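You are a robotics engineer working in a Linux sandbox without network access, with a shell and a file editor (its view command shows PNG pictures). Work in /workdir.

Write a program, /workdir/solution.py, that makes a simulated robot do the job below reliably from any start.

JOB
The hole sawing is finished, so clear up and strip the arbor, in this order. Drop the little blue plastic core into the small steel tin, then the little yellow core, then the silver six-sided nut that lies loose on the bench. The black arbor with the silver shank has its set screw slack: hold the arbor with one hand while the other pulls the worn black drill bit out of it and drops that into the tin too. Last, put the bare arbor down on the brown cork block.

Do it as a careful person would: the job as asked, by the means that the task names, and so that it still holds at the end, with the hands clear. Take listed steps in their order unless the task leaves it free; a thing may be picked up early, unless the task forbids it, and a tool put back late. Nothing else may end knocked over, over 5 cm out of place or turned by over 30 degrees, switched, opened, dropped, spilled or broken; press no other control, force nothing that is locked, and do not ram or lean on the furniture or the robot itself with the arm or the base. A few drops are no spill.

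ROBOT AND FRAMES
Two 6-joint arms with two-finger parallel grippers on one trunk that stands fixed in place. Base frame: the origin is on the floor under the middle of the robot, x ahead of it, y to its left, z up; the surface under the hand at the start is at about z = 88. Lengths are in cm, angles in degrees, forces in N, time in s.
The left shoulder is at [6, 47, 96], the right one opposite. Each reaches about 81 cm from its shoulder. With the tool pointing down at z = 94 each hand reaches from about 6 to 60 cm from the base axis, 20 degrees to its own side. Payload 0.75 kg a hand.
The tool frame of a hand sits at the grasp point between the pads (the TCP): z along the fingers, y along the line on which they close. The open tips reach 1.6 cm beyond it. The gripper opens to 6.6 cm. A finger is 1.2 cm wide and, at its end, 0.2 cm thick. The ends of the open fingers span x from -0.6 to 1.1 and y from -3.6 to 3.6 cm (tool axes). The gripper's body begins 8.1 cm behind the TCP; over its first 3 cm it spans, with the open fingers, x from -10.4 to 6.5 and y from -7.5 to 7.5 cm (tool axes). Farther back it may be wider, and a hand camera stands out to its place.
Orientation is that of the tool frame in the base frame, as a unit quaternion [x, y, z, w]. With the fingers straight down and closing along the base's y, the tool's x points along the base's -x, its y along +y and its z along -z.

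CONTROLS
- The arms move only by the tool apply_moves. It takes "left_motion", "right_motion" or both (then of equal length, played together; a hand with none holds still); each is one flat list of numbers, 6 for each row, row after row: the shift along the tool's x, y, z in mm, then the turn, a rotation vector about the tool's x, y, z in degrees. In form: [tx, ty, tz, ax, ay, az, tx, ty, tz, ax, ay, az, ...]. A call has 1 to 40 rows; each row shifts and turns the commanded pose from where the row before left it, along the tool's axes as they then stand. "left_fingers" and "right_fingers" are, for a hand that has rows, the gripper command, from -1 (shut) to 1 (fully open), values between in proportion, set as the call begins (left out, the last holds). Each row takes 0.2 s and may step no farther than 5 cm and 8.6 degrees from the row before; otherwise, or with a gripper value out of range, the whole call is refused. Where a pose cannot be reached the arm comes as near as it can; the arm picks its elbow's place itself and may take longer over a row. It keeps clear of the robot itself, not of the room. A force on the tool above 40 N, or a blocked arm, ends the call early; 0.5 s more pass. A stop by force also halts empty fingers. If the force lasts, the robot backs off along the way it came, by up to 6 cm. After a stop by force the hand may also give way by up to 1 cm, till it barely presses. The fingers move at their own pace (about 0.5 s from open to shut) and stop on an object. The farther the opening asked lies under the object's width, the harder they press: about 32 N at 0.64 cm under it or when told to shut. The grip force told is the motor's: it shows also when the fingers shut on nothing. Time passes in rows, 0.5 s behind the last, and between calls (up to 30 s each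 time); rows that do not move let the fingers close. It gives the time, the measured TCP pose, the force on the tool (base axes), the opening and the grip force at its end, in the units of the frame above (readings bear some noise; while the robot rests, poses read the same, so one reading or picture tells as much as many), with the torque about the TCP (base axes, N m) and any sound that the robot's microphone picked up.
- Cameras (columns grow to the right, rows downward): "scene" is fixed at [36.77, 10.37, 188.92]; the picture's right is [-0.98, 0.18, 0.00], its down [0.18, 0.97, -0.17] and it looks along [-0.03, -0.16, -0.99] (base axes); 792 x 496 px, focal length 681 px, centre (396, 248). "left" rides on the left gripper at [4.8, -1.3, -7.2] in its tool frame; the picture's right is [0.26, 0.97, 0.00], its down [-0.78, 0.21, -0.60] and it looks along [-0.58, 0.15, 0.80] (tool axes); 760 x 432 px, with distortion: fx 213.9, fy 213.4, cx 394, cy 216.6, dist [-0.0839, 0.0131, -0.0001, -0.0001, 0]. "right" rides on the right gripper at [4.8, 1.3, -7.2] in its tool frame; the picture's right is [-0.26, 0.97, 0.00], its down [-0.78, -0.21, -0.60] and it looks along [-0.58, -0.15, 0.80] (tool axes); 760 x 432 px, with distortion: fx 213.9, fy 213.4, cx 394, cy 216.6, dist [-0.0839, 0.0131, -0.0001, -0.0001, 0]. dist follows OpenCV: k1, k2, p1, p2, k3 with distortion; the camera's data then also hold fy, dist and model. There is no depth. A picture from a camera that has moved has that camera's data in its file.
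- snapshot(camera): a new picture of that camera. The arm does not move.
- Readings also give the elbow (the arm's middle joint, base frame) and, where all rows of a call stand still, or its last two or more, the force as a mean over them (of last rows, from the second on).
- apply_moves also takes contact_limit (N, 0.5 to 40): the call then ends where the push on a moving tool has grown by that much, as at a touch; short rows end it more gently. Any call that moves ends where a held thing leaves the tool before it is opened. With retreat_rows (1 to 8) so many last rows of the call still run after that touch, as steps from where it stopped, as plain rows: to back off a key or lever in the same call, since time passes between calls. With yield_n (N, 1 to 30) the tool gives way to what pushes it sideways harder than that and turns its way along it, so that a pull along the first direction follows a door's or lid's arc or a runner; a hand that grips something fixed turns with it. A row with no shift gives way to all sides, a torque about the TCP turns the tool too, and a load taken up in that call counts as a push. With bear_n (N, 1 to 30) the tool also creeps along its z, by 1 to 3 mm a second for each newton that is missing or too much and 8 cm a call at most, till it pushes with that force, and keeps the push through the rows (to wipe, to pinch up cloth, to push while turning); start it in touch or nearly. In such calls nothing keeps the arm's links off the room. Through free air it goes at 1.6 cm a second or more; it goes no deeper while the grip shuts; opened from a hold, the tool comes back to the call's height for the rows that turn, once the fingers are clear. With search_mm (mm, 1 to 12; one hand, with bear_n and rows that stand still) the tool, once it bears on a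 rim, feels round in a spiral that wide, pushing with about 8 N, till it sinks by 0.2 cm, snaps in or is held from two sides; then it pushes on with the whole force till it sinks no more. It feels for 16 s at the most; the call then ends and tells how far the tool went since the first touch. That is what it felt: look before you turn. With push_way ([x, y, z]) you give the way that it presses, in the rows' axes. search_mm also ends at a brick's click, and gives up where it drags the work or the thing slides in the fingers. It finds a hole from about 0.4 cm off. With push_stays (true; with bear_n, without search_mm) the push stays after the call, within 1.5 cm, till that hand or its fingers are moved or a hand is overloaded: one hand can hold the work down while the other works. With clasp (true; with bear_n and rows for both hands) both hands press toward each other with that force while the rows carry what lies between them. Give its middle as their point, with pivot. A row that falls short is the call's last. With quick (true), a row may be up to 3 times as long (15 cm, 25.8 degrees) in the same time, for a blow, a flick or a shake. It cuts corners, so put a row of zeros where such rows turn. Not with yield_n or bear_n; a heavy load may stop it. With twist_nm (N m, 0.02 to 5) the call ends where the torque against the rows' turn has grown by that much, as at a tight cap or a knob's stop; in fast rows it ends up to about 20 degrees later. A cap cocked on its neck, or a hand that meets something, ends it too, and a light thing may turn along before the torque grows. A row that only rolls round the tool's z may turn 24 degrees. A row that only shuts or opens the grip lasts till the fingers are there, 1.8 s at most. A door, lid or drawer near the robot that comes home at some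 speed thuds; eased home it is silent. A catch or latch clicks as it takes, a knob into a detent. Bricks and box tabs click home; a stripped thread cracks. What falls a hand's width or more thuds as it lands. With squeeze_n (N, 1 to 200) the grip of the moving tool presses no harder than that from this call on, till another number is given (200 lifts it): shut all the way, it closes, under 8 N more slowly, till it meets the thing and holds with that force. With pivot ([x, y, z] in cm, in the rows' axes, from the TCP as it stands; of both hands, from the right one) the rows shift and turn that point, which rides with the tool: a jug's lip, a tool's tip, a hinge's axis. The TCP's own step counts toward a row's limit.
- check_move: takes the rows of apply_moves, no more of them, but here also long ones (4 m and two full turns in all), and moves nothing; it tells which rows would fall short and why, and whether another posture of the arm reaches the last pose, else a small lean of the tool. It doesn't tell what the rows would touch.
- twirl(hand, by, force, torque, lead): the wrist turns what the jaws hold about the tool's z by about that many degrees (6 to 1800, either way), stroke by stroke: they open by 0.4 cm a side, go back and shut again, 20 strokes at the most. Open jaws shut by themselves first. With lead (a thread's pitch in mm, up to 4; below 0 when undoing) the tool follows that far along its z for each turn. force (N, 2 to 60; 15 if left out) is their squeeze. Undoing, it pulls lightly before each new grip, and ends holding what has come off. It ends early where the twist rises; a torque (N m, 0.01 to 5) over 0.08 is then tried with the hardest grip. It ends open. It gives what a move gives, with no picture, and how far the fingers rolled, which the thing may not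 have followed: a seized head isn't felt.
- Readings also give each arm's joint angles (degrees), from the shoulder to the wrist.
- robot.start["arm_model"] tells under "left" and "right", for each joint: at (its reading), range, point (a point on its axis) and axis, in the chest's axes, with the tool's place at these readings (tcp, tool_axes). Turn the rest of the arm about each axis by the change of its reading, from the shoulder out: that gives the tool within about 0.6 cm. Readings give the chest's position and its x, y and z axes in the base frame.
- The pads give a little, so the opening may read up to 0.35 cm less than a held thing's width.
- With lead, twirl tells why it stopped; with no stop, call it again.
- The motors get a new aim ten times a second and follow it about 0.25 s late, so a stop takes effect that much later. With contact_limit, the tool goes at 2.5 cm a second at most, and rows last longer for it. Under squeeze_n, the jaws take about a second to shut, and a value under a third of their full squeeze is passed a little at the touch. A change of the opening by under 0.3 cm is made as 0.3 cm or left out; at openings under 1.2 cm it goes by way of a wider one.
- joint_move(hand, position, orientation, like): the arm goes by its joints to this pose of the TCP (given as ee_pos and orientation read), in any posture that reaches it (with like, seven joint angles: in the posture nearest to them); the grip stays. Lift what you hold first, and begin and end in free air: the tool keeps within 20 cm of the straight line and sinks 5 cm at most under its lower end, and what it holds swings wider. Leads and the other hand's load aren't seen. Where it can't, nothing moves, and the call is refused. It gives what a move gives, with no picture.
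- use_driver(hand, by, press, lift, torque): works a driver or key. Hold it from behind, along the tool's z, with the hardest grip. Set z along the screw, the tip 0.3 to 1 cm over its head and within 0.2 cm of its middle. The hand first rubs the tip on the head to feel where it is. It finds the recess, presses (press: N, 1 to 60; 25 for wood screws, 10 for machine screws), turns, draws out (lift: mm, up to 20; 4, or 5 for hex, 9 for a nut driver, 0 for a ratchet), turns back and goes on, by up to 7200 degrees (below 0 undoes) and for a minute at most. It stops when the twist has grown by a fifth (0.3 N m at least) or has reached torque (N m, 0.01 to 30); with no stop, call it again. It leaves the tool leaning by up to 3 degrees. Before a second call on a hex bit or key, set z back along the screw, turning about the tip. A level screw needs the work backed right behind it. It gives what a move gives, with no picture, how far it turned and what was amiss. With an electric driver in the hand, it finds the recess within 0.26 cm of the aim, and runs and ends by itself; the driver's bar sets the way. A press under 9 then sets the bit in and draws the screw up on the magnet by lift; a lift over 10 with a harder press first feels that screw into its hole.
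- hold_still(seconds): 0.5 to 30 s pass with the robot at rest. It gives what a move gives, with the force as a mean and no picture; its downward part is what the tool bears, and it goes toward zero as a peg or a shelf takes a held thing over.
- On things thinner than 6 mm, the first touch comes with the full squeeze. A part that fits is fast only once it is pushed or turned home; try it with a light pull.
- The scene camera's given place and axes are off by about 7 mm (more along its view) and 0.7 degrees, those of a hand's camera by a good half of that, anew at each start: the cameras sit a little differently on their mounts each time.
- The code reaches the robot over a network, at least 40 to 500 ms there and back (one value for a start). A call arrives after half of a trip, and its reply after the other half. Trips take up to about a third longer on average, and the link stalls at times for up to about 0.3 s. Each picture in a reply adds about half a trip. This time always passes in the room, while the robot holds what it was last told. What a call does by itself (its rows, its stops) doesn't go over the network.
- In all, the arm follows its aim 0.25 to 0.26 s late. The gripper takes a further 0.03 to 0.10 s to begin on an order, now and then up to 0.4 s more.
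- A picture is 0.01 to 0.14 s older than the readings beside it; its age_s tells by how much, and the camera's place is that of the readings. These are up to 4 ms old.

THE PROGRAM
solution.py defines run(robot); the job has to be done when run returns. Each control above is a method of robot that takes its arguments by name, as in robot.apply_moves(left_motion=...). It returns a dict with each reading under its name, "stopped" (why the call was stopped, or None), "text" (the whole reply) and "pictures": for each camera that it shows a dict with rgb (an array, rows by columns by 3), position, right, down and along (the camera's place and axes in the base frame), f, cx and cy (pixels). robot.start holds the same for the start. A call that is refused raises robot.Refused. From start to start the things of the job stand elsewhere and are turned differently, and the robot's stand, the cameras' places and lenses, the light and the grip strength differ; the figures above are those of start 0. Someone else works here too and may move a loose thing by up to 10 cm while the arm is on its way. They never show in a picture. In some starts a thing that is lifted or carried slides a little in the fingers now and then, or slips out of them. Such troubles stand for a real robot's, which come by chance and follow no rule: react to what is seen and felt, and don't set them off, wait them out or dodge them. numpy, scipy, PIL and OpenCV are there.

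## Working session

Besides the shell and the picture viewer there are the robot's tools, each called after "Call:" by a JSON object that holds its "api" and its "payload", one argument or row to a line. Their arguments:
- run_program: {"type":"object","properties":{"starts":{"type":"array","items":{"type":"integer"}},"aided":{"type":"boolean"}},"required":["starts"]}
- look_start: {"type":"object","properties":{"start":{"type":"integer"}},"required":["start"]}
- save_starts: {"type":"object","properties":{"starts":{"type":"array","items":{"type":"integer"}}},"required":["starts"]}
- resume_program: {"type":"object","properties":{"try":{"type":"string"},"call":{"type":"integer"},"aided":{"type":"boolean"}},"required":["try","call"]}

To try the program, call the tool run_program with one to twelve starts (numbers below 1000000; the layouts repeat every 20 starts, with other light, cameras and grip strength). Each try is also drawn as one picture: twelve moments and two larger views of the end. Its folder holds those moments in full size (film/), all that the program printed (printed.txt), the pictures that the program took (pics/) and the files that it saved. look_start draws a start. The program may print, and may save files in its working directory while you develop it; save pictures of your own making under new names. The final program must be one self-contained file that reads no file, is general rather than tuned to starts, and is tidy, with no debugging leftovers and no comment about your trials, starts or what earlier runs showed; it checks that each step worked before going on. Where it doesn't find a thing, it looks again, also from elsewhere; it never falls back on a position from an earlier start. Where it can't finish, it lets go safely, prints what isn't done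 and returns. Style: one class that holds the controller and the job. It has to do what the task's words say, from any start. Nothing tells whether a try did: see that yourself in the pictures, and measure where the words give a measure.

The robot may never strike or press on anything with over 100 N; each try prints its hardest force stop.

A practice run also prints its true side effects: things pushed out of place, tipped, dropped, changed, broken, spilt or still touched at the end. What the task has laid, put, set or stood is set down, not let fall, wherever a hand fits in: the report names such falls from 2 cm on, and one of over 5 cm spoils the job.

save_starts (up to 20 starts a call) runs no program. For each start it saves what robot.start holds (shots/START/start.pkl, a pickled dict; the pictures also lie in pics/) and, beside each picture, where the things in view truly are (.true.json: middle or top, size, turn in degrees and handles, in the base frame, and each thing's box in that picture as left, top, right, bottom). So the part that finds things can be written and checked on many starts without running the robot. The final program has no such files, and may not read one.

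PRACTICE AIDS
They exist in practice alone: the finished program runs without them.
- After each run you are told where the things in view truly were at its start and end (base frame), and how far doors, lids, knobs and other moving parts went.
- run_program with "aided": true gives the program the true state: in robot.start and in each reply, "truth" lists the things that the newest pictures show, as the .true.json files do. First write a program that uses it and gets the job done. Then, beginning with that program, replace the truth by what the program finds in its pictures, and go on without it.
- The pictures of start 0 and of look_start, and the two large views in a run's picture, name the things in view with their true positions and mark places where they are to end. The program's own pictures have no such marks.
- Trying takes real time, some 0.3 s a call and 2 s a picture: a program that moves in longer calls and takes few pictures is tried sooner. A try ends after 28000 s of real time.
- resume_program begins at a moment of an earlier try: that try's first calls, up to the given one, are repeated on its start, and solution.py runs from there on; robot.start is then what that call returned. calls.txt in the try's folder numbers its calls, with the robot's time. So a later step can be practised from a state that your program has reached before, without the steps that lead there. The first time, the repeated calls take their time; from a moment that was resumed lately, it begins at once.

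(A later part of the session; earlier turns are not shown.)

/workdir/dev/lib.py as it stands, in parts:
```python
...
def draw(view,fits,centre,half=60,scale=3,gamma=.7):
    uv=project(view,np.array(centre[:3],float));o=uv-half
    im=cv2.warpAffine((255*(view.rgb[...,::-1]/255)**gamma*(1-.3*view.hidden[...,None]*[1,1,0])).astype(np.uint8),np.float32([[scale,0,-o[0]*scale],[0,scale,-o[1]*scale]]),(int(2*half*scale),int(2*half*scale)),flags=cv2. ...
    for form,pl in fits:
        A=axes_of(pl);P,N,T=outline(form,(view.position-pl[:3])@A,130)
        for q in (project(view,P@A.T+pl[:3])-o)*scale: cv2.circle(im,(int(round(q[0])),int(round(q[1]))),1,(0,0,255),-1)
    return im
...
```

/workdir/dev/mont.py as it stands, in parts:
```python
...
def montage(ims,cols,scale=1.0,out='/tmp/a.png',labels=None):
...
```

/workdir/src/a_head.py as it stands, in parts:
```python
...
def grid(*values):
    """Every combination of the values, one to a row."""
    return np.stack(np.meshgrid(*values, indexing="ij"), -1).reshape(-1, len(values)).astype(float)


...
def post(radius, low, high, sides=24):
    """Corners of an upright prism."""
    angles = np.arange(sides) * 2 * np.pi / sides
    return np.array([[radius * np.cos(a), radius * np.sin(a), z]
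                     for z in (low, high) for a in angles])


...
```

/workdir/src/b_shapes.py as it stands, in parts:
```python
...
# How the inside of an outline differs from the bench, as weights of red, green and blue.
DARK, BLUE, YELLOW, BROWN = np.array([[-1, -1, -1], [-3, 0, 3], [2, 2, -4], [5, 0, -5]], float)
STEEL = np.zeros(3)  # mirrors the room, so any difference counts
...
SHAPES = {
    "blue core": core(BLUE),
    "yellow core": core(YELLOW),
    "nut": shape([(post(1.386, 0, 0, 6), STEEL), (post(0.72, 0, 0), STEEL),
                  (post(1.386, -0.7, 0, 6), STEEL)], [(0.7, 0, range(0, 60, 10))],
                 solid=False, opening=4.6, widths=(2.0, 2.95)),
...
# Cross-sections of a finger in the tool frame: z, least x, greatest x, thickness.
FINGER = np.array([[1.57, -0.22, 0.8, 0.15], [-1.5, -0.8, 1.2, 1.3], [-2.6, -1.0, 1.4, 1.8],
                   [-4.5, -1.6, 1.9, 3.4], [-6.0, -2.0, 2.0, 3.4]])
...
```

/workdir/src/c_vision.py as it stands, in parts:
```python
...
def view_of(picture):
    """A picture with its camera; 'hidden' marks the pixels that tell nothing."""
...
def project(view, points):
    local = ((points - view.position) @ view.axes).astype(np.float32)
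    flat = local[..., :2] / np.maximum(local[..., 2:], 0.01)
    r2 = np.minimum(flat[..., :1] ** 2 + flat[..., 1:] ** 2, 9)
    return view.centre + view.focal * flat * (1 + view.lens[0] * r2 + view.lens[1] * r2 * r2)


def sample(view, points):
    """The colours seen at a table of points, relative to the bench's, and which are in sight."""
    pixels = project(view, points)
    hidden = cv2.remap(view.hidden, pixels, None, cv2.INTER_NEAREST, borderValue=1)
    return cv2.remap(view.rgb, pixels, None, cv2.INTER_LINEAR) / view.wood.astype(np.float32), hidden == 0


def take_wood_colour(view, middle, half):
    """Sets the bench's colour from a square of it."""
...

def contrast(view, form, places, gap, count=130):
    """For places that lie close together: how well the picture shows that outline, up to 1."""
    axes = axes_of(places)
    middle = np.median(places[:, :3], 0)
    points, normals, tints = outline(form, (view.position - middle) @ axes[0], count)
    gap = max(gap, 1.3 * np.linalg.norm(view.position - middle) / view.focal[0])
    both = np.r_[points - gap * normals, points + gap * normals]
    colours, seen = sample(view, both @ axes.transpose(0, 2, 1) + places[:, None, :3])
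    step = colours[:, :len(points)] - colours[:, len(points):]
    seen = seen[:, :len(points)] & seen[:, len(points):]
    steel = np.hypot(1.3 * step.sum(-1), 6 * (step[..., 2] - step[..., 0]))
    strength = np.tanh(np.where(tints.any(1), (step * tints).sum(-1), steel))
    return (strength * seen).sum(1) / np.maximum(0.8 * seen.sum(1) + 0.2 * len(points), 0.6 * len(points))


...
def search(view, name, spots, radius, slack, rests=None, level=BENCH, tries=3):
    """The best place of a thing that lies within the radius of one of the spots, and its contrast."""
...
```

```bash
cd /workdir; cat dev/lib.py dev/base.py dev/ctl.py dev/t_fing.py dev/mont.py; cat solution.py
```

```text
import sys,pickle,json,glob,time
sys.path.insert(0,'/workdir/dev')
from mont import montage
for f in sorted(glob.glob('/workdir/src/*.py')): exec(compile(open(f).read(),f,'exec'))
np.set_printoptions(precision=2,suppress=True,linewidth=170)
def draw(view,fits,centre,half=60,scale=3,gamma=.7):
    uv=project(view,np.array(centre[:3],float));o=uv-half
    im=cv2.warpAffine((255*(view.rgb[...,::-1]/255)**gamma*(1-.3*view.hidden[...,None]*[1,1,0])).astype(np.uint8),np.float32([[scale,0,-o[0]*scale],[0,scale,-o[1]*scale]]),(int(2*half*scale),int(2*half*scale)),flags=cv2.INTER_CUBIC)
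    for form,pl in fits:
        A=axes_of(pl);P,N,T=outline(form,(view.position-pl[:3])@A,130)
        for q in (project(view,P@A.T+pl[:3])-o)*scale: cv2.circle(im,(int(round(q[0])),int(round(q[1]))),1,(0,0,255),-1)
    return im
def tool(r,h): return np.array(r[h+'_ee_pos']),Rotation.from_quat(r[h+'_orientation']).as_matrix()
import numpy as np, pickle
from scipy.spatial.transform import Rotation as Ro
D=np.diag([-1.,1,-1])
def ori(yaw=0,lean=0,roll=0):
    return Ro.from_euler('z',yaw,degrees=True).as_matrix()@Ro.from_euler('y',-lean,degrees=True).as_matrix()@Ro.from_euler('x',roll,degrees=True).as_matrix()@D
def rows(p0,R0,p1,R1,step=3.0,astep=6.0):
    rv=Ro.from_matrix(R0.T@R1).as_rotvec(degrees=True)
    n=int(max(1,np.ceil(np.linalg.norm(p1-p0)/step),np.ceil(np.linalg.norm(rv)/astep)))
    out=[];R=R0
    for i in range(n):
        out+=list(R.T@(p1-p0)/n*10)+list(rv/n)
        R=R@Ro.from_rotvec(rv/n,degrees=True).as_matrix()
    return [float(v) for v in out]
class Dev:
    def __init__(s,robot):
        s.robot=robot;s.r=robot.start;s.log=[('start',robot.start,None)]
        s.cmd={h:(np.array(s.r[h+'_ee_pos'])+[0,0,.4],s.pose(h)[1]) for h in('left','right')}
        s.T={}
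        for t in robot.start.get('truth',[]): s.T.setdefault(t['name'],[]).append(t)
    def pose(s,h): return np.array(s.r[h+'_ee_pos']),Ro.from_quat(s.r[h+'_orientation']).as_matrix()
    def go(s,h,p,R=None,w=None,step=3.0,**k):
        p0,R0=s.cmd[h];p=np.array(p,float);R=R0 if R is None else R
        a={h+'_motion':rows(p0,R0,p,R,step)}
        if w is not None:a[h+'_fingers']=w/3.3-1
        s.r=s.robot.apply_moves(**a,**k);s.cmd[h]=(p,R)
        q,Q=s.pose(h)
        print(h[0],'go',np.round(p,1),'err',np.round(q-p,2),np.round(Ro.from_matrix(Q@R.T).as_rotvec(degrees=True),1),'F',s.r[h+'_wrist_force'],'w',s.r[h+'_width'],s.r[h+'_finger_force'],s.r['stopped'] or '')
    def snap(s,c,tag=''):
        r=s.robot.snapshot(camera=c);s.log.append((tag,r,s.r));return r
    def save(s): pickle.dump(s.log,open('log.pkl','wb'))
L1,L2,L3=30.594,30.0,19.97
def ik(h,p,R):
    W=p-L3*R[:,2]-np.array([6,47 if h=='left' else -47,96.])
    d=np.linalg.norm(W);az=np.arctan2(W[1],W[0])
    e=np.arccos(np.clip((d*d-L1*L1-L2*L2)/(2*L1*L2),-1,1))
    a=np.arccos(W[2]/d)-np.arctan2(L2*np.sin(e),L1+L2*np.cos(e))
    F=Ro.from_euler('ZY',[az,a+e-np.pi/2]).as_matrix()
    M=F.T@R@np.array([[0,0,-1],[0,1,0],[1,0,0.]])
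    return np.degrees(np.r_[az,a,e,Ro.from_matrix(M).as_euler('XYX')])
def fk(h,q):
    az,a,e=np.radians(q[:3]);U=Ro.from_euler('ZY',[az,a-np.pi/2]).as_matrix();F=Ro.from_euler('ZY',[az,a+e-np.pi/2]).as_matrix()
    R=F@Ro.from_euler('XYX',q[3:],degrees=True).as_matrix()@np.array([[0,0,-1],[0,1,0],[1,0,0.]]).T
    return np.array([6,47 if h=='left' else -47,96.])+L1*U[:,0]+L2*F[:,0]+L3*R[:,2],R
import numpy as np, pickle
from scipy.spatial.transform import Rotation as Ro
from base import ik,fk,ori,D
np.set_printoptions(precision=2,suppress=True,linewidth=170)
def split(h,p,R):
    z=R[:,2];ax=np.cross([0,0,-1.],z);s=np.linalg.norm(ax)
    v=ax/max(s,1e-9)*np.arctan2(s,-z[2]);F=Ro.from_rotvec(-v).as_matrix()@R
    yaw=np.arctan2(-F[1,0],-F[0,0]);az=np.arctan2(p[1]-(47 if h=='left' else -47),p[0]-6)
    return np.r_[p,v,az+(yaw-az+np.pi)%(2*np.pi)-np.pi]
def join(s): return s[:3],(Ro.from_rotvec(s[3:6])*Ro.from_rotvec([0,0,s[6]])).as_matrix()@D
class Ctl:
    def __init__(s,robot):
        s.robot=robot;s.r=robot.start;s.log=[];s.cmd={};s.goal={}
        s.lead={h:np.array([[-.2,-2,-1.2,-.2,-.3,-.3],[.2,0,0,.2,.2,.3]]) for h in('left','right')}
        s.T={}
        for t in robot.start.get('truth',[]): s.T.setdefault(t['name'],[]).append(t)
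    def pose(s,h): return np.array(s.r[h+'_ee_pos']),Ro.from_quat(s.r[h+'_orientation']).as_matrix()
    def sync(s,h,p,R):
        s.r=s.robot.joint_move(hand=h,position=list(map(float,p)),orientation=list(Ro.from_matrix(R).as_quat()));s.cmd[h]=s.goal[h]=(np.array(p,float),R)
    def go(s,h,p,R=None,w=None,step=2.2,n=1,learn=True,**k):
        for _ in range(n):
            R=s.goal[h][1] if R is None else R;p=np.array(p,float)
            a=split(h,*s.pose(h));b=split(h,p,R)
            m=int(max(1,np.ceil(np.linalg.norm((b-a)[:3])/step),np.ceil(np.degrees(np.linalg.norm((b-a)[3:]))/5)))
            q0=q=ik(h,*s.pose(h));lead=ik(h,*s.cmd[h])-q;out=[];c=s.cmd[h];way=np.zeros(6,int)
            for i in range(1,m+1):
                q1=ik(h,*join(a+(b-a)*i/m));mv=abs(q1-q)>0.06;way=np.where(mv,q1>q,way).astype(int)
                lead=np.where(mv,s.lead[h][way,range(6)],lead);q=np.where(mv,q1,q);c1=fk(h,q1+lead)
                out+=[*(c[1].T@(c1[0]-c[0])*10),*Ro.from_matrix(c[1].T@c1[1]).as_rotvec(degrees=True)];c=c1
            out+=[0]*6
            for i in range(0,len(out),240):
                A={h+'_motion':[float(v) for v in out[i:i+240]]}
                if w is not None:A[h+'_fingers']=w/3.3-1
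                s.r=s.robot.apply_moves(**A,**k)
            s.cmd[h]=c;s.goal[h]=(p,R);qm=ik(h,*s.pose(h))
            if learn:
                for j in range(6):
                    if (qm[j]-q0[j])*(2*way[j]-1)>0.1 : s.lead[h][way[j],j]=ik(h,*c)[j]-qm[j]
            P,Q=s.pose(h)
            print(h[0],'go',p,'err',P-p,np.round(Ro.from_matrix(Q@R.T).as_rotvec(degrees=True),1),'F',s.r[h+'_wrist_force'],'w',s.r[h+'_width'],s.r[h+'_finger_force'],s.r['stopped'] or '',[l for l in s.r['text'].split('\n') if not l.startswith(('left_','right_','chest','t:','right joints','left joints'))] or '')
            if np.linalg.norm(P-p)<0.15:break
    def grip(s,h,w,**k):
        s.r=s.robot.apply_moves(**{h+'_motion':[0]*12,h+'_fingers':w/3.3-1},**k);print(h[0],'grip',s.r[h+'_width'],s.r[h+'_finger_force'],s.r[h+'_wrist_force'])
    def snap(s,c,tag=''):
        r=s.robot.snapshot(camera=c);s.log.append((tag,r,s.r))
        print('   ',tag,[(t['name'][-5:],t['centre'],t['yaw'],t['tilt']) for t in r.get('truth',[]) if t['name'] in('drill arbor','worn pilot drill bit')]);return r
    def save(s): pickle.dump(s.log,open('log.pkl','wb'))
from lib import *
from scipy.optimize import minimize
V=[]
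for i in range(60):
    s=pickle.load(open(f'shots/{i}/start.pkl','rb'))
    for h in('left','right'):
        v=view_of(s['pictures'][h]);p,R=tool(s,h);take_wood_colour(v,p+[6,0,0],8);v.axes=R.T@v.axes;v.position=R.T@(v.position-p);V.append(v)
def form(): return shape([(c,DARK) for c in finger_parts(6.6,0,1)]+[(c,None) for c in finger_parts(6.6,1,3)],None)
def fitall(P):
    F=form();return [refine(v,F,p,np.array([2,2,2,0,0,0.]),np.zeros(6)) for v,p in zip(V,P)]
P=[]
for v in V:
    g=grid(np.arange(-.9,.91,.1),np.arange(-.9,.91,.1),[-.5,0,.5],[0],[0],[0]);P.append(g[np.argmax(contrast(v,form(),g,.2))])
for it in range(3):
    o=fitall(P);P=[a for a,b in o];S=np.array([b for a,b in o]);good=np.where(S>np.percentile(S,40))[0]
    m=np.mean([P[i][:3] for i in good],0);print(np.percentile(S,[0,10,50,90]),m,np.std([P[i][:3] for i in good],0))
    def f(x):
        FINGER[0,1:]=x[:3];FINGER[1,1:]=x[3:];F=form();return -np.mean([contrast(V[i],F,P[i][None],0)[0] for i in good[:30]])
    x0=np.r_[FINGER[0,1:],FINGER[1,1:]];r=minimize(f,x0,method='Nelder-Mead',options=dict(maxfev=150,initial_simplex=np.r_[[x0],x0+.12*np.eye(6)]));f(r.x);print(FINGER[:2].tolist())
ims=[]
for i in (0,1,7,21):
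    v=V[i];ims.append(draw(v,[(shape([(c,DARK) for c in finger_parts(6.6,0,1)+finger_parts(6.6,1,2)+finger_parts(6.6,2,3)+finger_parts(6.6,3,4)],None),P[i]),(form(),P[i])],[0,0,-1],260,1.3)[120:520])
montage(ims,2)
import sys,glob,cv2,numpy as np
def montage(ims,cols,scale=1.0,out='/tmp/a.png',labels=None):
    ims=[cv2.resize(i,None,fx=scale,fy=scale,interpolation=cv2.INTER_AREA if scale<1 else cv2.INTER_CUBIC) for i in ims]
    h=max(i.shape[0] for i in ims);w=max(i.shape[1] for i in ims)
    M=np.zeros((-(-len(ims)//cols)*h,cols*w,3),np.uint8)
    for k,i in enumerate(ims):
        if i.ndim==2:i=np.dstack([i]*3)
        i=np.ascontiguousarray(i)
        if labels: cv2.putText(i,str(labels[k]),(2,12),0,0.42,(0,255,255),1)
        M[k//cols*h:k//cols*h+i.shape[0],k%cols*w:k%cols*w+i.shape[1]]=i
    cv2.imwrite(out,M)
if __name__=='__main__':
    cols=int(sys.argv[1]);sc=float(sys.argv[2]);fs=sys.argv[3:]
    montage([cv2.imread(f) for f in fs],cols,sc,labels=[f.split('/')[-1][:-4] for f in fs])
import sys; sys.path.insert(0,'/workdir/dev')
from ctl import *
def run(robot):
    d=Ctl(robot);L,R_='left','right'
    d.sync(L,(12,24,106),ori(-80));d.sync(R_,(12,-24,106),ori(80));d.snap('scene','park')
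    c=np.array(d.T['drill arbor'][0]['centre'])+[0,-.4,0.1]
    R=ori(-90,30);z=R[:,2];g=c-0.5*z+0.1*R[:,0]
    d.go(L,g+[0,-3,11],R,n=2);d.snap(L,'hover')
    d.go(L,g+[0,0,4.5],n=2,w=5);d.snap(L,'pre')
    d.go(L,g,n=2,step=1);d.snap(L,'at')
    d.grip(L,0);d.snap(L,'held')
    d.go(L,g+[0,0,5],n=2);d.go(L,(36,4,94.5),n=2);d.snap(L,'shown')
    r=d.snap('scene','shown')
    T={t['name']:t for t in r['truth']};a=np.array(T['drill arbor']['centre']);b=np.array(T['worn pilot drill bit']['centre']);u=(b-a)/np.linalg.norm(b-a)
    g=b+u*2.8;R=ori(-90,-42);z=R[:,2]
    print(ik(R_,g,R))
    d.go(R_,(30,-24,106),ori(0))
    d.go(R_,g-8*z,R,n=2);d.snap(R_,'hover')
    d.go(R_,g-4*z,R,n=2,w=3.5);d.snap(R_,'pre')
    d.go(R_,g-0.3*z,R,n=2,step=1);d.snap(R_,'at');d.snap('scene','at')
    d.grip(R_,0);d.snap(R_,'held');g=d.pose(R_)[0]
    for k in (0.5,1,1.5,2,3,4,5,7):
        d.go(R_,g+u*k,step=.5,learn=False);print('      left',d.pose(L)[0],d.r['left_wrist_force'])
        if k in(2,4,7):d.snap(R_,'pull')
    d.snap(L,'after');d.snap('scene','after')
    d.save()
```

```bash
cd /workdir; cat shots/0/pics/000_scene.true.json | head -c 5000; ls shots/0/pics; ls runs/007_start17 runs/007_start17/pics
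```

```text
{"time_s": 0.0, "things": [{"name": "plastic core offcut", "centre": [34.6, -10.8, 89.0], "size": [1.9, 1.9, 2.0], "yaw": 109.0, "tilt": 0, "foot_top_z": [88.0, 90.0], "box": [384, 213, 397, 227]}, {"name": "small tin", "centre": [56.2, -21.9, 91.0], "size": [7.6, 7.6, 6.0], "yaw": 9.0, "tilt": 0, "foot_top_z": [88.0, 94.0], "box": [206, 140, 265, 200]}, {"name": "plastic core offcut", "centre": [45.0, -27.5, 89.0], "size": [1.9, 1.9, 2.0], "yaw": 12.0, "tilt": 0, "foot_top_z": [88.0, 90.0], "box": [299, 120, 313, 136]}, {"name": "arbor nut", "centre": [29.9, -11.9, 88.3], "size": [2.8, 2.4, 0.7], "yaw": -174.0, "tilt": 0, "foot_top_z": [88.0, 88.7], "box": [411, 200, 428, 218]}, {"name": "drill arbor", "centre": [50.0, -9.0, 89.4], "size": [3.1, 3.6, 8.1], "yaw": 0.0, "tilt": 78, "foot_top_z": [86.8, 92.0], "box": [278, 222, 301, 276]}, {"name": "worn pilot drill bit", "centre": [50.0, -13.3, 90.2], "size": [0.6, 0.6, 8.8], "yaw": 0.0, "tilt": 80, "foot_top_z": [89.2, 91.3], "box": [280, 191, 288, 223]}, {"name": "sanding block", "centre": [34.9, 15.5, 89.5], "size": [11.0, 6.2, 3.0], "yaw": 140.0, "tilt": 0, "foot_top_z": [88.0, 91.0], "box": [377, 358, 464, 434]}, {"name": "arbor set screw", "centre": [50.0, -9.5, 90.9], "moves": "turns", "axis": [0.0, 0.21, 0.98], "pivot": [50.0, -9.8, 89.7], "now": 540.0, "shut_open": [0.0, 540.0], "box": [286, 241, 293, 247]}, {"name": "nut", "centre": [55.5, -23.7, 88.8], "size": [1.9, 1.6, 0.8], "yaw": 49.0, "tilt": 0, "foot_top_z": [88.4, 89.2], "box": [236, 157, 249, 169]}, {"name": "nut", "centre": [55.0, -20.4, 88.8], "size": [1.9, 1.6, 0.8], "yaw": 29.0, "tilt": 0, "foot_top_z": [88.4, 89.2], "box": [243, 176, 252, 186]}, {"name": "nut", "centre": [58.1, -21.6, 88.8], "size": [1.9, 1.6, 0.8], "yaw": 9.0, "tilt":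 0, "foot_top_z": [88.4, 89.2], "box": [221, 172, 235, 186]}, {"name": "steel washer", "centre": [60.0, 0.0, 88.1], "size": [2.4, 2.4, 0.2], "yaw": -90.0, "tilt": 0, "foot_top_z": [88.0, 88.2], "box": [228, 312, 244, 329]}, {"name": "yellow carriage wheel", "centre": [65.0, -34.0, 89.5], "size": [7.6, 7.6, 3.0], "yaw": 0.0, "tilt": 0, "foot_top_z": [88.0, 91.0], "box": [144, 83, 199, 136]}, {"name": "ball bearing", "centre": [60.0, 19.0, 88.5], "size": [3.2, 3.2, 1.0], "yaw": -90.0, "tilt": 0, "foot_top_z": [88.0, 89.0], "box": [241, 439, 265, 463]}, {"name": "loose bearing's inner race", "centre": [60.0, 19.0, 88.5], "moves": "turns", "axis": [0.0, 0.0, 1.0], "pivot": [60.0, 19.0, 88.0], "now": -0.0, "shut_open": [0.0, 360.0], "box": [247, 445, 259, 457]}, {"name": "fixings drawer", "centre": [48.8, -31.0, 74.9], "handles": [[25.9, -31.0, 75.5]], "moves": "slides", "axis": [-1.0, 0.0, 0.0], "now": 0.0, "shut_open": [0.0, 34.0], "box": [415, 85, 429, 149]}]}000_left.json
000_left.png
000_left.true.json
000_right.json
000_right.png
000_right.true.json
000_scene.json
000_scene.png
000_scene.true.json
runs/007_start17:
calls.txt
film
film.png
log.pkl
pics
printed.txt
solution.py

runs/007_start17/pics:
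000_left.json
000_left.png
000_right.json
000_right.png
000_scene.json
000_scene.png
003_scene.json
003_scene.png
005_left.json
005_left.png
009_left.json
009_left.png
012_left.json
012_left.png
015_left.json
015_left.png
021_left.json
021_left.png
022_scene.json
022_scene.png
026_right.json
026_right.png
028_right.json
028_right.png
032_right.json
032_right.png
033_scene.json
033_scene.png
035_right.json
035_right.png
041_right.json
041_right.png
044_right.json
044_right.png
048_right.json
048_right.png
049_left.json
049_left.png
050_scene.json
050_scene.png
```

View /workdir/start0/pics/000_scene.png

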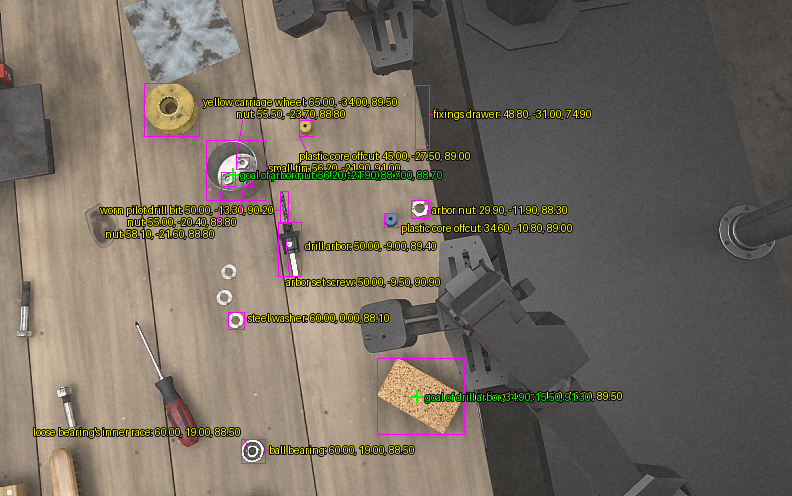

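```bash
cd /workdir; python3 - <<'E'
import re
s=open('src/b_shapes.py').read()
s=s.replace("[[1.57, -0.22, 0.8, 0.15], [-1.5, -0.8, 1.2, 1.3], [-2.6, -1.0, 1.4, 1.8],","[[1.57, -0.17, 0.81, 0.15], [-1.5, -0.69, 1.47, 1.36], [-2.6, -0.9, 1.6, 1.8],")
open('src/b_shapes.py','w').write(s)
E
cat > src/d_survey.py <<'E'


CELL = 0.25
MAP_X, MAP_Y = np.arange(14, 78, CELL), np.arange(-50, 50, CELL)
MAP = grid(MAP_X, MAP_Y, [0]).reshape(len(MAP_X), len(MAP_Y), 3)


def blur(image, size):
    return cv2.GaussianBlur(np.float32(image), (0, 0), size / CELL)


def disc(radius):
    return cv2.getStructuringElement(cv2.MORPH_ELLIPSE, (2 * int(radius / CELL) + 1,) * 2)


def bench_map(view):
    """The bench's extent on the map, and where it is bare."""
    colours, seen = sample(view, MAP + BENCH * UP)
    light = colours.mean(-1)
    tinge = np.abs(blur(colours[..., 0] - colours[..., 2], 0.25)) / (light + 0.2)
    bare = np.uint8(seen & (tinge < 0.13) & (light > 0.5) & (light < 1.35))
    _, labels, stats, _ = cv2.connectedComponentsWithStats(cv2.morphologyEx(bare, cv2.MORPH_OPEN, disc(1.5)))
    extent = np.zeros_like(bare)
    large = np.flatnonzero(stats[:, cv2.CC_STAT_AREA] * CELL ** 2 > 150)
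    points = cv2.findNonZero(np.uint8(np.isin(labels, large[large > 0])))
    if points is not None:
        cv2.fillConvexPoly(extent, cv2.convexHull(points), 1)
    return extent > 0, bare > 0


def likely_spots(view, name, area, count):
    """The spots of an area of the map where a blob of the thing's size and colour shows best."""
    form = SHAPES[name]
    colours, seen = sample(view, MAP + (BENCH + form.rests[0][0]) * UP)
    colours[~(seen & cv2.dilate(np.uint8(area), disc(2)).astype(bool))] = 1
    tint = form.parts[-1][1]
    step = colours - 1
    image = step @ tint if tint.any() else np.hypot(0.7 * step.sum(-1), 6 * (step[..., 2] - step[..., 0]))
    size = {"tin": 2.5, "cork block": 2.5, "arbor": 1.0, "arbor with bit": 1.0, "bit": 0.4}.get(name, 0.7)
    image = np.tanh(image / 3)
    blobs = (blur(image, size) - blur(image, 2.2 * size)) * area
    peaks = (blobs == cv2.dilate(blobs, disc(max(size, 1.2)))) & (blobs > 0)
    return MAP[peaks][np.argsort(-blobs[peaks])[:count]]
E
cat > dev/t_sur.py <<'E'
from lib import *
NM={'small tin':'tin','arbor nut':'nut','drill arbor':'arbor with bit','sanding block':'cork block'}
def load(i):
    s=pickle.load(open(f'/workdir/shots/{i}/start.pkl','rb'));v=view_of(s['pictures']['scene']);take_wood_colour(v,(48,-3),18)
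    T={};cores=[]
    for t in json.load(open(f'/workdir/shots/{i}/pics/000_scene.true.json'))['things']:
        if 'box' not in t: continue
        b=t['box'];t['uv']=np.array([b[0]+b[2],b[1]+b[3]])/2
        if t['name'] in NM:T[NM[t['name']]]=t
        if t['name'].startswith('plastic core'):
            c=v.rgb[b[1]:b[3]+1,b[0]:b[2]+1].reshape(-1,3).mean(0)/v.wood
            T['blue core' if c[2]>c[0] else 'yellow core']=t
    return v,T
if __name__=='__main__':
    R={};ims=[]
    for i in range(60):
        v,T=load(i);ext,bare=bench_map(v)
        if i<12:
            c,_=sample(v,MAP+BENCH*UP);im=np.clip(c*v.wood,0,255).astype(np.uint8)[...,::-1].copy();im[~ext]//=3;im[ext&~bare,2]=255;ims.append(im[::-1,::-1])
        for n,t in T.items():
            sp=likely_spots(v,n,ext,30);d=np.linalg.norm(project(v,sp+UP*(BENCH+SHAPES[n].rests[0][0]))-t['uv'],axis=1)/6
            k=np.flatnonzero(d<(3 if n in('tin','cork block','arbor with bit') else 1.2));R.setdefault(n,[]).append((i,k[0] if len(k) else 99))
    for n in R: print(n,len(R[n]),[(i,int(k)) for i,k in R[n] if k>1])
    montage(ims,3)
E
cd dev; time python3 t_sur.py
```

```text
blue core 60 [(44, 11)]
tin 60 [(0, 3), (1, 4), (3, 5), (6, 3), (7, 3), (9, 3), (12, 2), (13, 8), (14, 2), (18, 2), (19, 4), (20, 2), (21, 3), (23, 5), (24, 3), (25, 3), (26, 3), (27, 2), (28, 2), (29, 2), (30, 5), (31, 2), (32, 4), (33, 7), (34, 6), (36, 2), (39, 5), (40, 4), (41, 2), (42, 3), (43, 2), (45, 6), (46, 2), (49, 2), (50, 3), (51, 3), (53, 3), (54, 2), (56, 2), (58, 4), (59, 3)]
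yellow core 60 [(11, 2), (15, 3)]
nut 60 [(0, 14), (1, 6), (2, 16), (3, 12), (4, 7), (5, 7), (6, 9), (7, 12), (8, 16), (9, 5), (10, 5), (11, 15), (12, 17), (13, 3), (14, 23), (15, 9), (16, 5), (17, 5), (18, 20), (19, 16), (20, 15), (21, 19), (22, 25), (23, 8), (24, 12), (25, 13), (26, 13), (27, 13), (28, 15), (29, 15), (30, 24), (31, 9), (32, 27), (33, 5), (34, 99), (35, 11), (36, 12), (37, 11), (38, 13), (39, 19), (40, 24), (41, 13), (42, 99), (43, 10), (44, 12), (45, 13), (46, 9), (47, 10), (48, 12), (49, 20), (50, 13), (51, 8), (52, 5), (53, 7), (54, 99), (55, 7), (56, 13), (57, 11), (58, 4), (59, 20)]
arbor with bit 60 [(1, 4), (3, 8), (4, 12), (6, 12), (9, 10), (11, 7), (12, 8), (13, 14), (14, 2), (16, 8), (17, 10), (18, 6), (20, 8), (21, 13), (23, 7), (24, 5), (26, 3), (27, 12), (29, 3), (32, 7), (33, 12), (36, 13), (37, 7), (38, 4), (40, 14), (45, 2), (46, 2), (51, 4), (52, 2), (54, 6), (56, 4), (58, 4)]
cork block 60 [(11, 99), (15, 99), (22, 99), (44, 99), (52, 2)]
real	0m6.414s
user	0m6.146s
sys	0m0.498s
```

View /tmp/a.png

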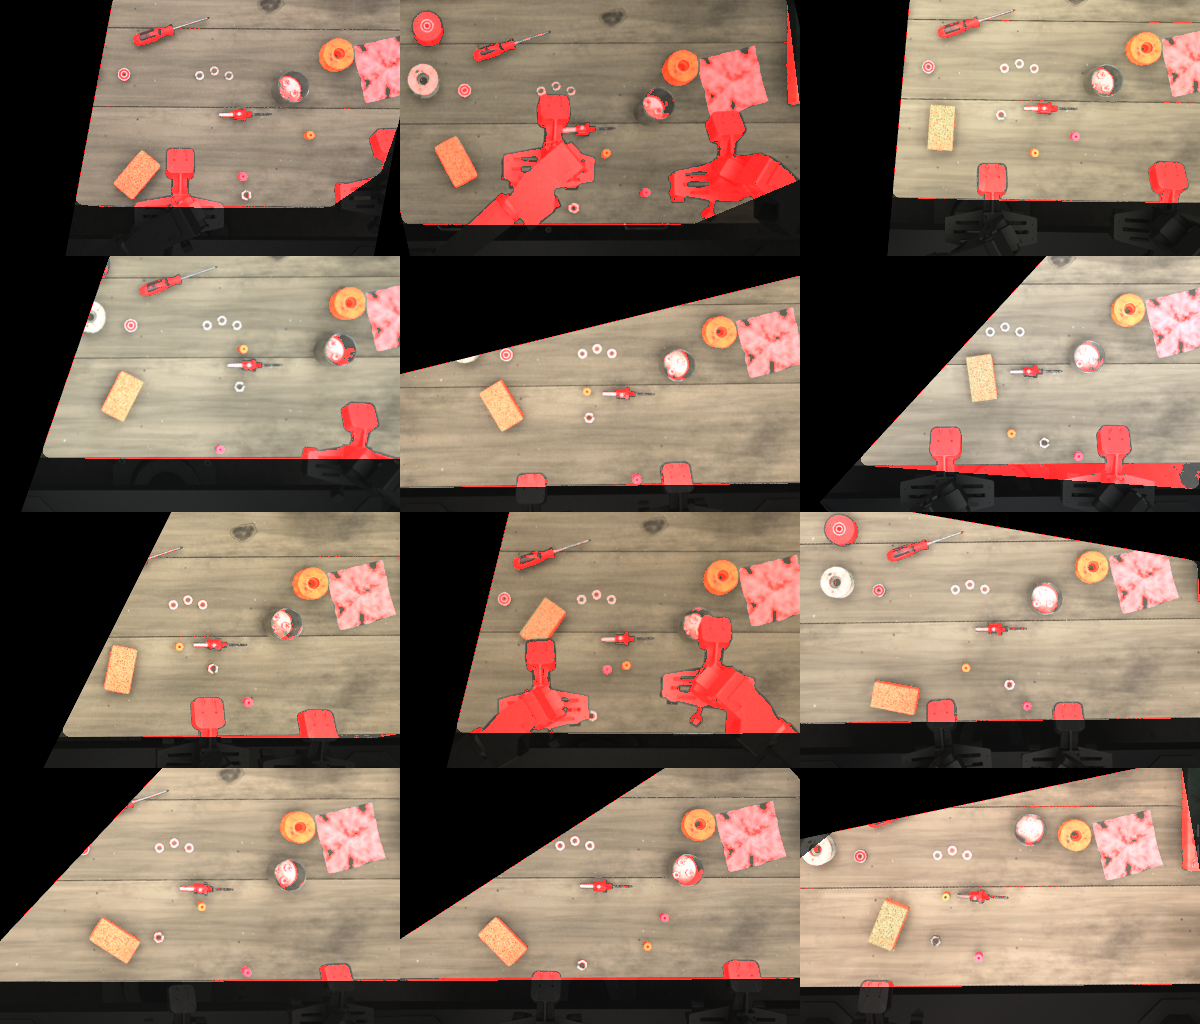

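```bash
cd /workdir/dev; cat > t_col.py <<'E'
from t_sur import *
ims=[];S={}
for i in range(60):
    v,T=load(i)
    for n,t in T.items():
        u=t['uv'].astype(int);h=12 if n in('cork block','tin') else 4
        c=v.rgb[u[1]-h:u[1]+h+1,u[0]-h:u[0]+h+1].reshape(-1,3)/v.wood
        if len(c):S.setdefault(n,[]).append(np.r_[np.median(c,0),c.mean(1).std()])
    if i in(11,15,22,44,52,0,1,4,5,34,42,54):
        for n in('cork block','tin','nut','arbor with bit'):
            ims.append(draw(v,[],np.array(T[n]['centre']),50,1.4,1))
for n in S:
    a=np.array(S[n]);print(n,np.percentile(a,[0,10,50,90,100],axis=0).T.tolist().__repr__()[:0],'\n',np.percentile(np.c_[a,a[:,0]-a[:,2],a[:,0]-a[:,1]],[0,5,50,95,100],axis=0))
montage(ims,8)
E
python3 t_col.py
```

```text
blue core  
 [[ 0.52  0.7   0.94  0.04 -0.62 -0.24]
 [ 0.56  0.74  1.    0.11 -0.6  -0.22]
 [ 0.62  0.82  1.13  0.18 -0.52 -0.2 ]
 [ 0.69  0.89  1.26  0.21 -0.41 -0.16]
 [ 0.72  0.92  1.28  0.24 -0.22 -0.09]]
tin  
 [[ 0.77  0.84  0.93  0.05 -0.39 -0.17]
 [ 0.92  1.    1.11  0.1  -0.37 -0.15]
 [ 1.25  1.37  1.55  0.21 -0.28 -0.11]
 [ 1.49  1.6   1.81  0.37 -0.18 -0.08]
 [ 1.54  1.7   1.9   0.41 -0.15 -0.07]]
yellow core  
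 [[ 1.04  0.99  0.67  0.16  0.12 -0.12]
 [ 1.09  1.09  0.78  0.18  0.2  -0.06]
 [ 1.22  1.21  0.88  0.23  0.37  0.03]
 [ 1.34  1.31  0.95  0.3   0.42  0.05]
 [ 1.36  1.34  1.    0.34  0.44  0.05]]
nut  
 [[ 0.57  0.57  0.59  0.14 -0.26 -0.11]
 [ 0.59  0.61  0.63  0.17 -0.13 -0.06]
 [ 0.73  0.75  0.79  0.3  -0.06 -0.02]
 [ 0.94  0.98  1.06  0.39 -0.02 -0.01]
 [ 1.14  1.25  1.4   0.42 -0.01  0.  ]]
arbor with bit  
 [[ 0.36  0.38  0.43  0.19 -0.18 -0.07]
 [ 0.4   0.43  0.49  0.25 -0.16 -0.06]
 [ 0.51  0.55  0.64  0.33 -0.13 -0.05]
 [ 0.6   0.66  0.77  0.41 -0.09 -0.03]
 [ 0.64  0.71  0.8   0.43 -0.07 -0.02]]
cork block  
 [[ 1.12  1.07  0.87  0.06  0.02 -0.07]
 [ 1.18  1.14  0.95  0.06  0.07 -0.02]
 [ 1.32  1.23  1.05  0.09  0.31  0.11]
 [ 1.43  1.3   1.13  0.13  0.35  0.15]
 [ 1.48  1.36  1.16  0.28  0.36  0.15]]
```

View /tmp/a.png

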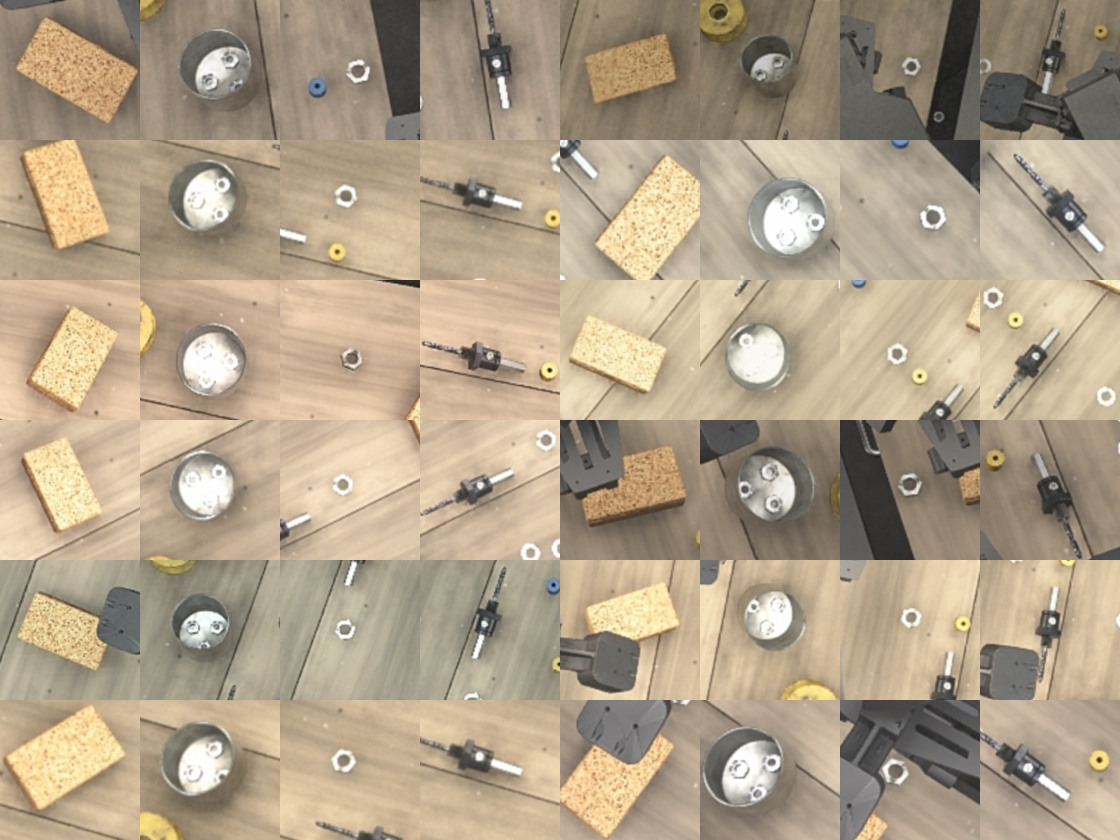

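```bash
cd /workdir; python3 - <<'E'
s=open('src/b_shapes.py').read()
s=s.replace("[5, 0, -5]]","[5, 2, -5]]")
open('src/b_shapes.py','w').write(s)
s=open('src/c_vision.py').read()
s=s.replace('''    steel = np.hypot(1.3 * step.sum(-1), 6 * (step[..., 2] - step[..., 0]))
    strength = np.tanh(np.where(tints.any(1), (step * tints).sum(-1), steel))
    return (strength * seen)''','''    return (strength(step, tints) * seen)''')
s=s.replace('''def contrast(''','''def strength(step, tints):
    """How clearly steps in colour go the way of the tints, up to 1."""
    steel = np.hypot(1.3 * step.sum(-1), 6 * (step[..., 2] - step[..., 0]))
    return np.tanh(np.where(tints.any(-1), (step * tints).sum(-1), steel))


def contrast(''')
open('src/c_vision.py','w').write(s)
s=open('src/d_survey.py').read()
s=s[:s.index('def likely_spots')]+'''RINGS = {"blue core": (0.55, 1.6), "yellow core": (0.55, 1.6), "nut": (1.0, 1.9), "washer": (0.9, 1.9),
         "tin": (2.2, 6.0), "cork block": (1.8, 7.5), "arbor": (0.8, 3.0), "arbor with bit": (0.8, 3.0), "bit": (0, 0.9)}


def likely_spots(view, name, area, count):
    """The spots in an area of the map where a blob of the thing's size and colour shows best."""
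    form = SHAPES[name]
    inner, outer = RINGS[name]
    spots = MAP[area] + (BENCH + form.rests[0][0]) * UP
    ring = post(1, 0, 0, 12)[:12]
    scores = np.zeros(area.shape, np.float32)
    found = []
    for part in np.array_split(spots, len(spots) // 20000 + 1):
        colours, seen = sample(view, part[:, None] + np.r_[inner * ring, outer * ring])
        steps = strength(0.5 * (colours[:, :12] - colours[:, 12:]), form.parts[-1][1])
        plain = 1 - strength(0.3 * (colours[:, 12:] - 1), STEEL)
        found.append(np.sort(np.maximum(steps, 0) * plain * seen[:, :12], 1)[:, 2:9].mean(1))
    scores[area] = np.concatenate(found)
    scores = blur(scores, 0.12 * outer)
    peaks = (scores == cv2.dilate(scores, disc(outer))) & (scores > 0.02)
    return MAP[peaks][np.argsort(-scores[peaks])[:count]]
'''
open('src/d_survey.py','w').write(s)
E
cd dev; time python3 t_sur.py
```

```text
blue core 60 [(44, 11)]
tin 60 [(0, 3), (1, 6), (2, 2), (3, 3), (6, 2), (7, 99), (9, 2), (12, 2), (13, 2), (14, 4), (16, 2), (18, 2), (19, 2), (20, 2), (21, 2), (23, 2), (24, 6), (26, 4), (27, 2), (28, 2), (29, 2), (31, 3), (32, 3), (33, 2), (34, 4), (36, 2), (38, 2), (39, 4), (40, 2), (42, 5), (43, 4), (44, 2), (45, 4), (47, 3), (51, 2), (54, 2), (56, 2), (58, 5)]
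yellow core 60 []
nut 60 [(2, 5), (3, 2), (4, 3), (5, 3), (6, 4), (7, 4), (8, 2), (9, 3), (10, 3), (11, 5), (12, 5), (14, 5), (15, 3), (17, 3), (18, 7), (19, 2), (20, 2), (21, 4), (22, 4), (26, 3), (27, 3), (28, 3), (29, 3), (30, 2), (31, 3), (32, 3), (33, 4), (34, 6), (35, 3), (36, 3), (37, 3), (38, 4), (39, 4), (40, 9), (41, 3), (42, 4), (45, 3), (46, 3), (47, 3), (49, 5), (50, 3), (51, 3), (52, 3), (53, 3), (54, 4), (56, 3), (57, 4), (59, 5)]
arbor with bit 60 [(0, 2), (1, 2), (3, 2), (6, 2), (7, 2), (13, 3), (14, 2), (16, 4), (23, 2), (24, 2), (26, 3), (38, 2), (40, 2), (45, 3), (58, 3)]
cork block 60 []
real	1m19.072s
user	1m15.979s
sys	0m4.385s
```

```bash
cd /workdir; python3 - <<'E'
s=open('src/d_survey.py').read()
s=s[:s.index('RINGS')]+'''RINGS = {"blue core": (0.55, 1.6, 2, BLUE), "yellow core": (0.55, 1.6, 2, YELLOW), "nut": (1.0, 1.9, 0.7, STEEL), 
         "tin": (1.6, 6.0, 0, np.array([-3, 0, 4.])), "cork block": (1.8, 7.5, 3, BROWN), "arbor": (0.8, 3.0, 2, DARK), "arbor with bit": (0.8, 3.0, 2, DARK), "bit": (0, 0.9, 0.3, DARK)}


def likely_spots(view, name, area, count):
    """The spots in an area of the map where a blob of the thing's size and colour shows best."""
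    inner, outer, height, tint = RINGS[name]
    ring = post(1, 0, 0, 12)[:12]
    found = []
    for spots in np.array_split(MAP[area] + (BENCH + height) * UP, 8):
        colours, seen = sample(view, spots[:, None] + np.r_[inner * ring, outer * ring])
        steps = strength(0.5 * (colours[:, :12] - colours[:, 12:]), tint)
        plain = 1 - strength(0.3 * (colours[:, 12:] - 1), STEEL)
        found.append(np.sort(np.maximum(steps, 0) * plain * seen[:, :12], 1)[:, 2:9].mean(1))
    scores = np.zeros(area.shape, np.float32)
    scores[area] = np.concatenate(found)
    scores = blur(scores, 0.12 * outer)
    peaks = (scores == cv2.dilate(scores, disc(outer))) & (scores > 0.02)
    return MAP[peaks][np.argsort(-scores[peaks])[:count]]
'''
open('src/d_survey.py','w').write(s)
E
cd dev; cat > t_sur2.py <<'E'
from t_sur import *
from multiprocessing import Pool
cv2.setNumThreads(1)
SL={'blue core':[1,1,.05,0,0,0],'yellow core':[1,1,.05,0,0,0],'nut':[1,1,.05,30,0,0],'washer':[1,1,.05,0,0,0],'tin':[2,2,.1,0,0,0],'cork block':[2,2,.1,20,0,0],'arbor with bit':[1,1,.05,20,1,0]}
def one(i):
    v,T=load(i);ext,bare=bench_map(v);area=ext&(cv2.dilate(np.uint8(~bare),disc(1.5))>0);out=[]
    for n,t in T.items():
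        t0=time.time()
        for k,sp in enumerate(likely_spots(v,n,area,{'nut':10,'tin':4,'arbor with bit':5}.get(n,3))):
            pl,sc=search(v,n,[sp],{'tin':2.2,'cork block':1.5}.get(n,.6),np.array(SL[n],float),tries=2)
            c=pl[:3]-UP*{'tin':3,'cork block':1.5}.get(n,0)
            ok=np.linalg.norm(project(v,c)-t['uv'])/6<(1.5 if n in('tin','cork block','arbor with bit') else .8)
            w=search(v,'washer',[pl],.3,np.array(SL['washer'],float),tries=1) if n=='nut' else None
            out.append((i,n,k,ok,pl,sc,w,time.time()-t0))
    return out
if __name__=='__main__':
    O=sum(Pool(2).map(one,range(60)),[]);pickle.dump(O,open('/tmp/O.pkl','wb'))
    for n in SL:
        a=[o for o in O if o[1]==n]
        if not a: continue
        print(n,'missing',sorted(set(range(60))-{o[0] for o in a if o[3]}),'time',max(o[7] for o in a))
        print('  true',sorted((round(float(o[5]),2),o[0],o[2]) for o in a if o[3])[:8]);print('  false',sorted((round(float(o[5]),2),o[0]) for o in a if not o[3])[::-1][:8])
E
export OMP_NUM_THREADS=1 OPENBLAS_NUM_THREADS=1; time python3 t_sur2.py
```

```text
blue core missing [44] time 0.4169313907623291
  true [(0.65, 52, 0), (0.65, 57, 0), (0.66, 13, 0), (0.67, 46, 0), (0.68, 55, 0), (0.7, 28, 0), (0.7, 40, 0), (0.71, 1, 0)]
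  false [(0.73, 6), (0.73, 6), (0.72, 46), (0.71, 56), (0.71, 48), (0.71, 35), (0.7, 46), (0.7, 35)]
yellow core missing [] time 0.40964770317077637
  true [(0.46, 15, 0), (0.61, 44, 0), (0.62, 55, 0), (0.65, 11, 0), (0.66, 22, 0), (0.66, 52, 0), (0.69, 23, 0), (0.7, 25, 0)]
  false [(0.52, 9), (0.51, 48), (0.51, 45), (0.51, 1), (0.5, 42), (0.5, 14), (0.49, 58), (0.49, 54)]
nut missing [] time 1.488813877105713
  true [(0.81, 40, 8), (0.82, 7, 4), (0.85, 11, 5), (0.9, 18, 7), (0.91, 45, 3), (0.91, 49, 5), (0.92, 47, 3), (0.93, 12, 5)]
  false [(0.99, 56), (0.99, 46), (0.98, 56), (0.98, 56), (0.98, 48), (0.98, 48), (0.98, 46), (0.98, 46)]
tin missing [] time 0.5124075412750244
  true [(0.59, 7, 1), (0.6, 37, 0), (0.64, 51, 0), (0.66, 15, 0), (0.66, 32, 0), (0.67, 11, 0), (0.68, 18, 0), (0.68, 34, 0)]
  false [(0.99, 45), (0.99, 1), (0.98, 49), (0.98, 42), (0.98, 37), (0.97, 58), (0.97, 35), (0.97, 31)]
cork block missing [15, 39, 44, 54, 59] time 0.5117063522338867
  true [(0.45, 34, 0), (0.45, 55, 0), (0.5, 22, 1), (0.53, 19, 0), (0.53, 25, 1), (0.54, 37, 1), (0.59, 11, 1), (0.6, 41, 0)]
  false [(0.67, 54), (0.48, 59), (0.47, 7), (0.47, 1), (0.46, 40), (0.46, 30), (0.46, 14), (0.44, 45)]
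arbor with bit missing [45] time 1.1839416027069092
  true [(0.66, 25, 0), (0.7, 32, 1), (0.71, 33, 1), (0.72, 4, 0), (0.72, 5, 0), (0.72, 29, 0), (0.73, 31, 0), (0.73, 36, 1)]
  false [(0.57, 49), (0.55, 47), (0.54, 56), (0.54, 44), (0.53, 1), (0.52, 55), (0.52, 42), (0.52, 37)]
real	2m7.170s
user	3m56.544s
sys	0m0.231s
```

```bash
cd /workdir/dev; cat > t_show.py <<'E'
from t_sur import *
O=pickle.load(open('/tmp/O.pkl','rb'));ims=[];L=[]
for n,st,half in(('cork block',[15,39,44,54,59,34,0,2],55),('tin',[7,37,51,15,32,11,0,2],42),('arbor with bit',[45,25,32,33,4,5,0,2],55),('nut',[40,7,11,18,45,49,0,2],16),('blue core',[52,57,13,46,55,28,0,2],16)):
    for i in st:
        v,T=load(i);a=min([o for o in O if o[0]==i and o[1]==n],key=lambda o:np.linalg.norm(project(v,o[4][:3])-T[n]['uv']))
        ims.append(draw(v,[(SHAPES[n],a[4])],a[4],half,90/half,1));L.append(f'{i} {a[5]:.2f}')
montage(ims,8,labels=L)
E
python3 t_show.py
```

```text
(no output)
```

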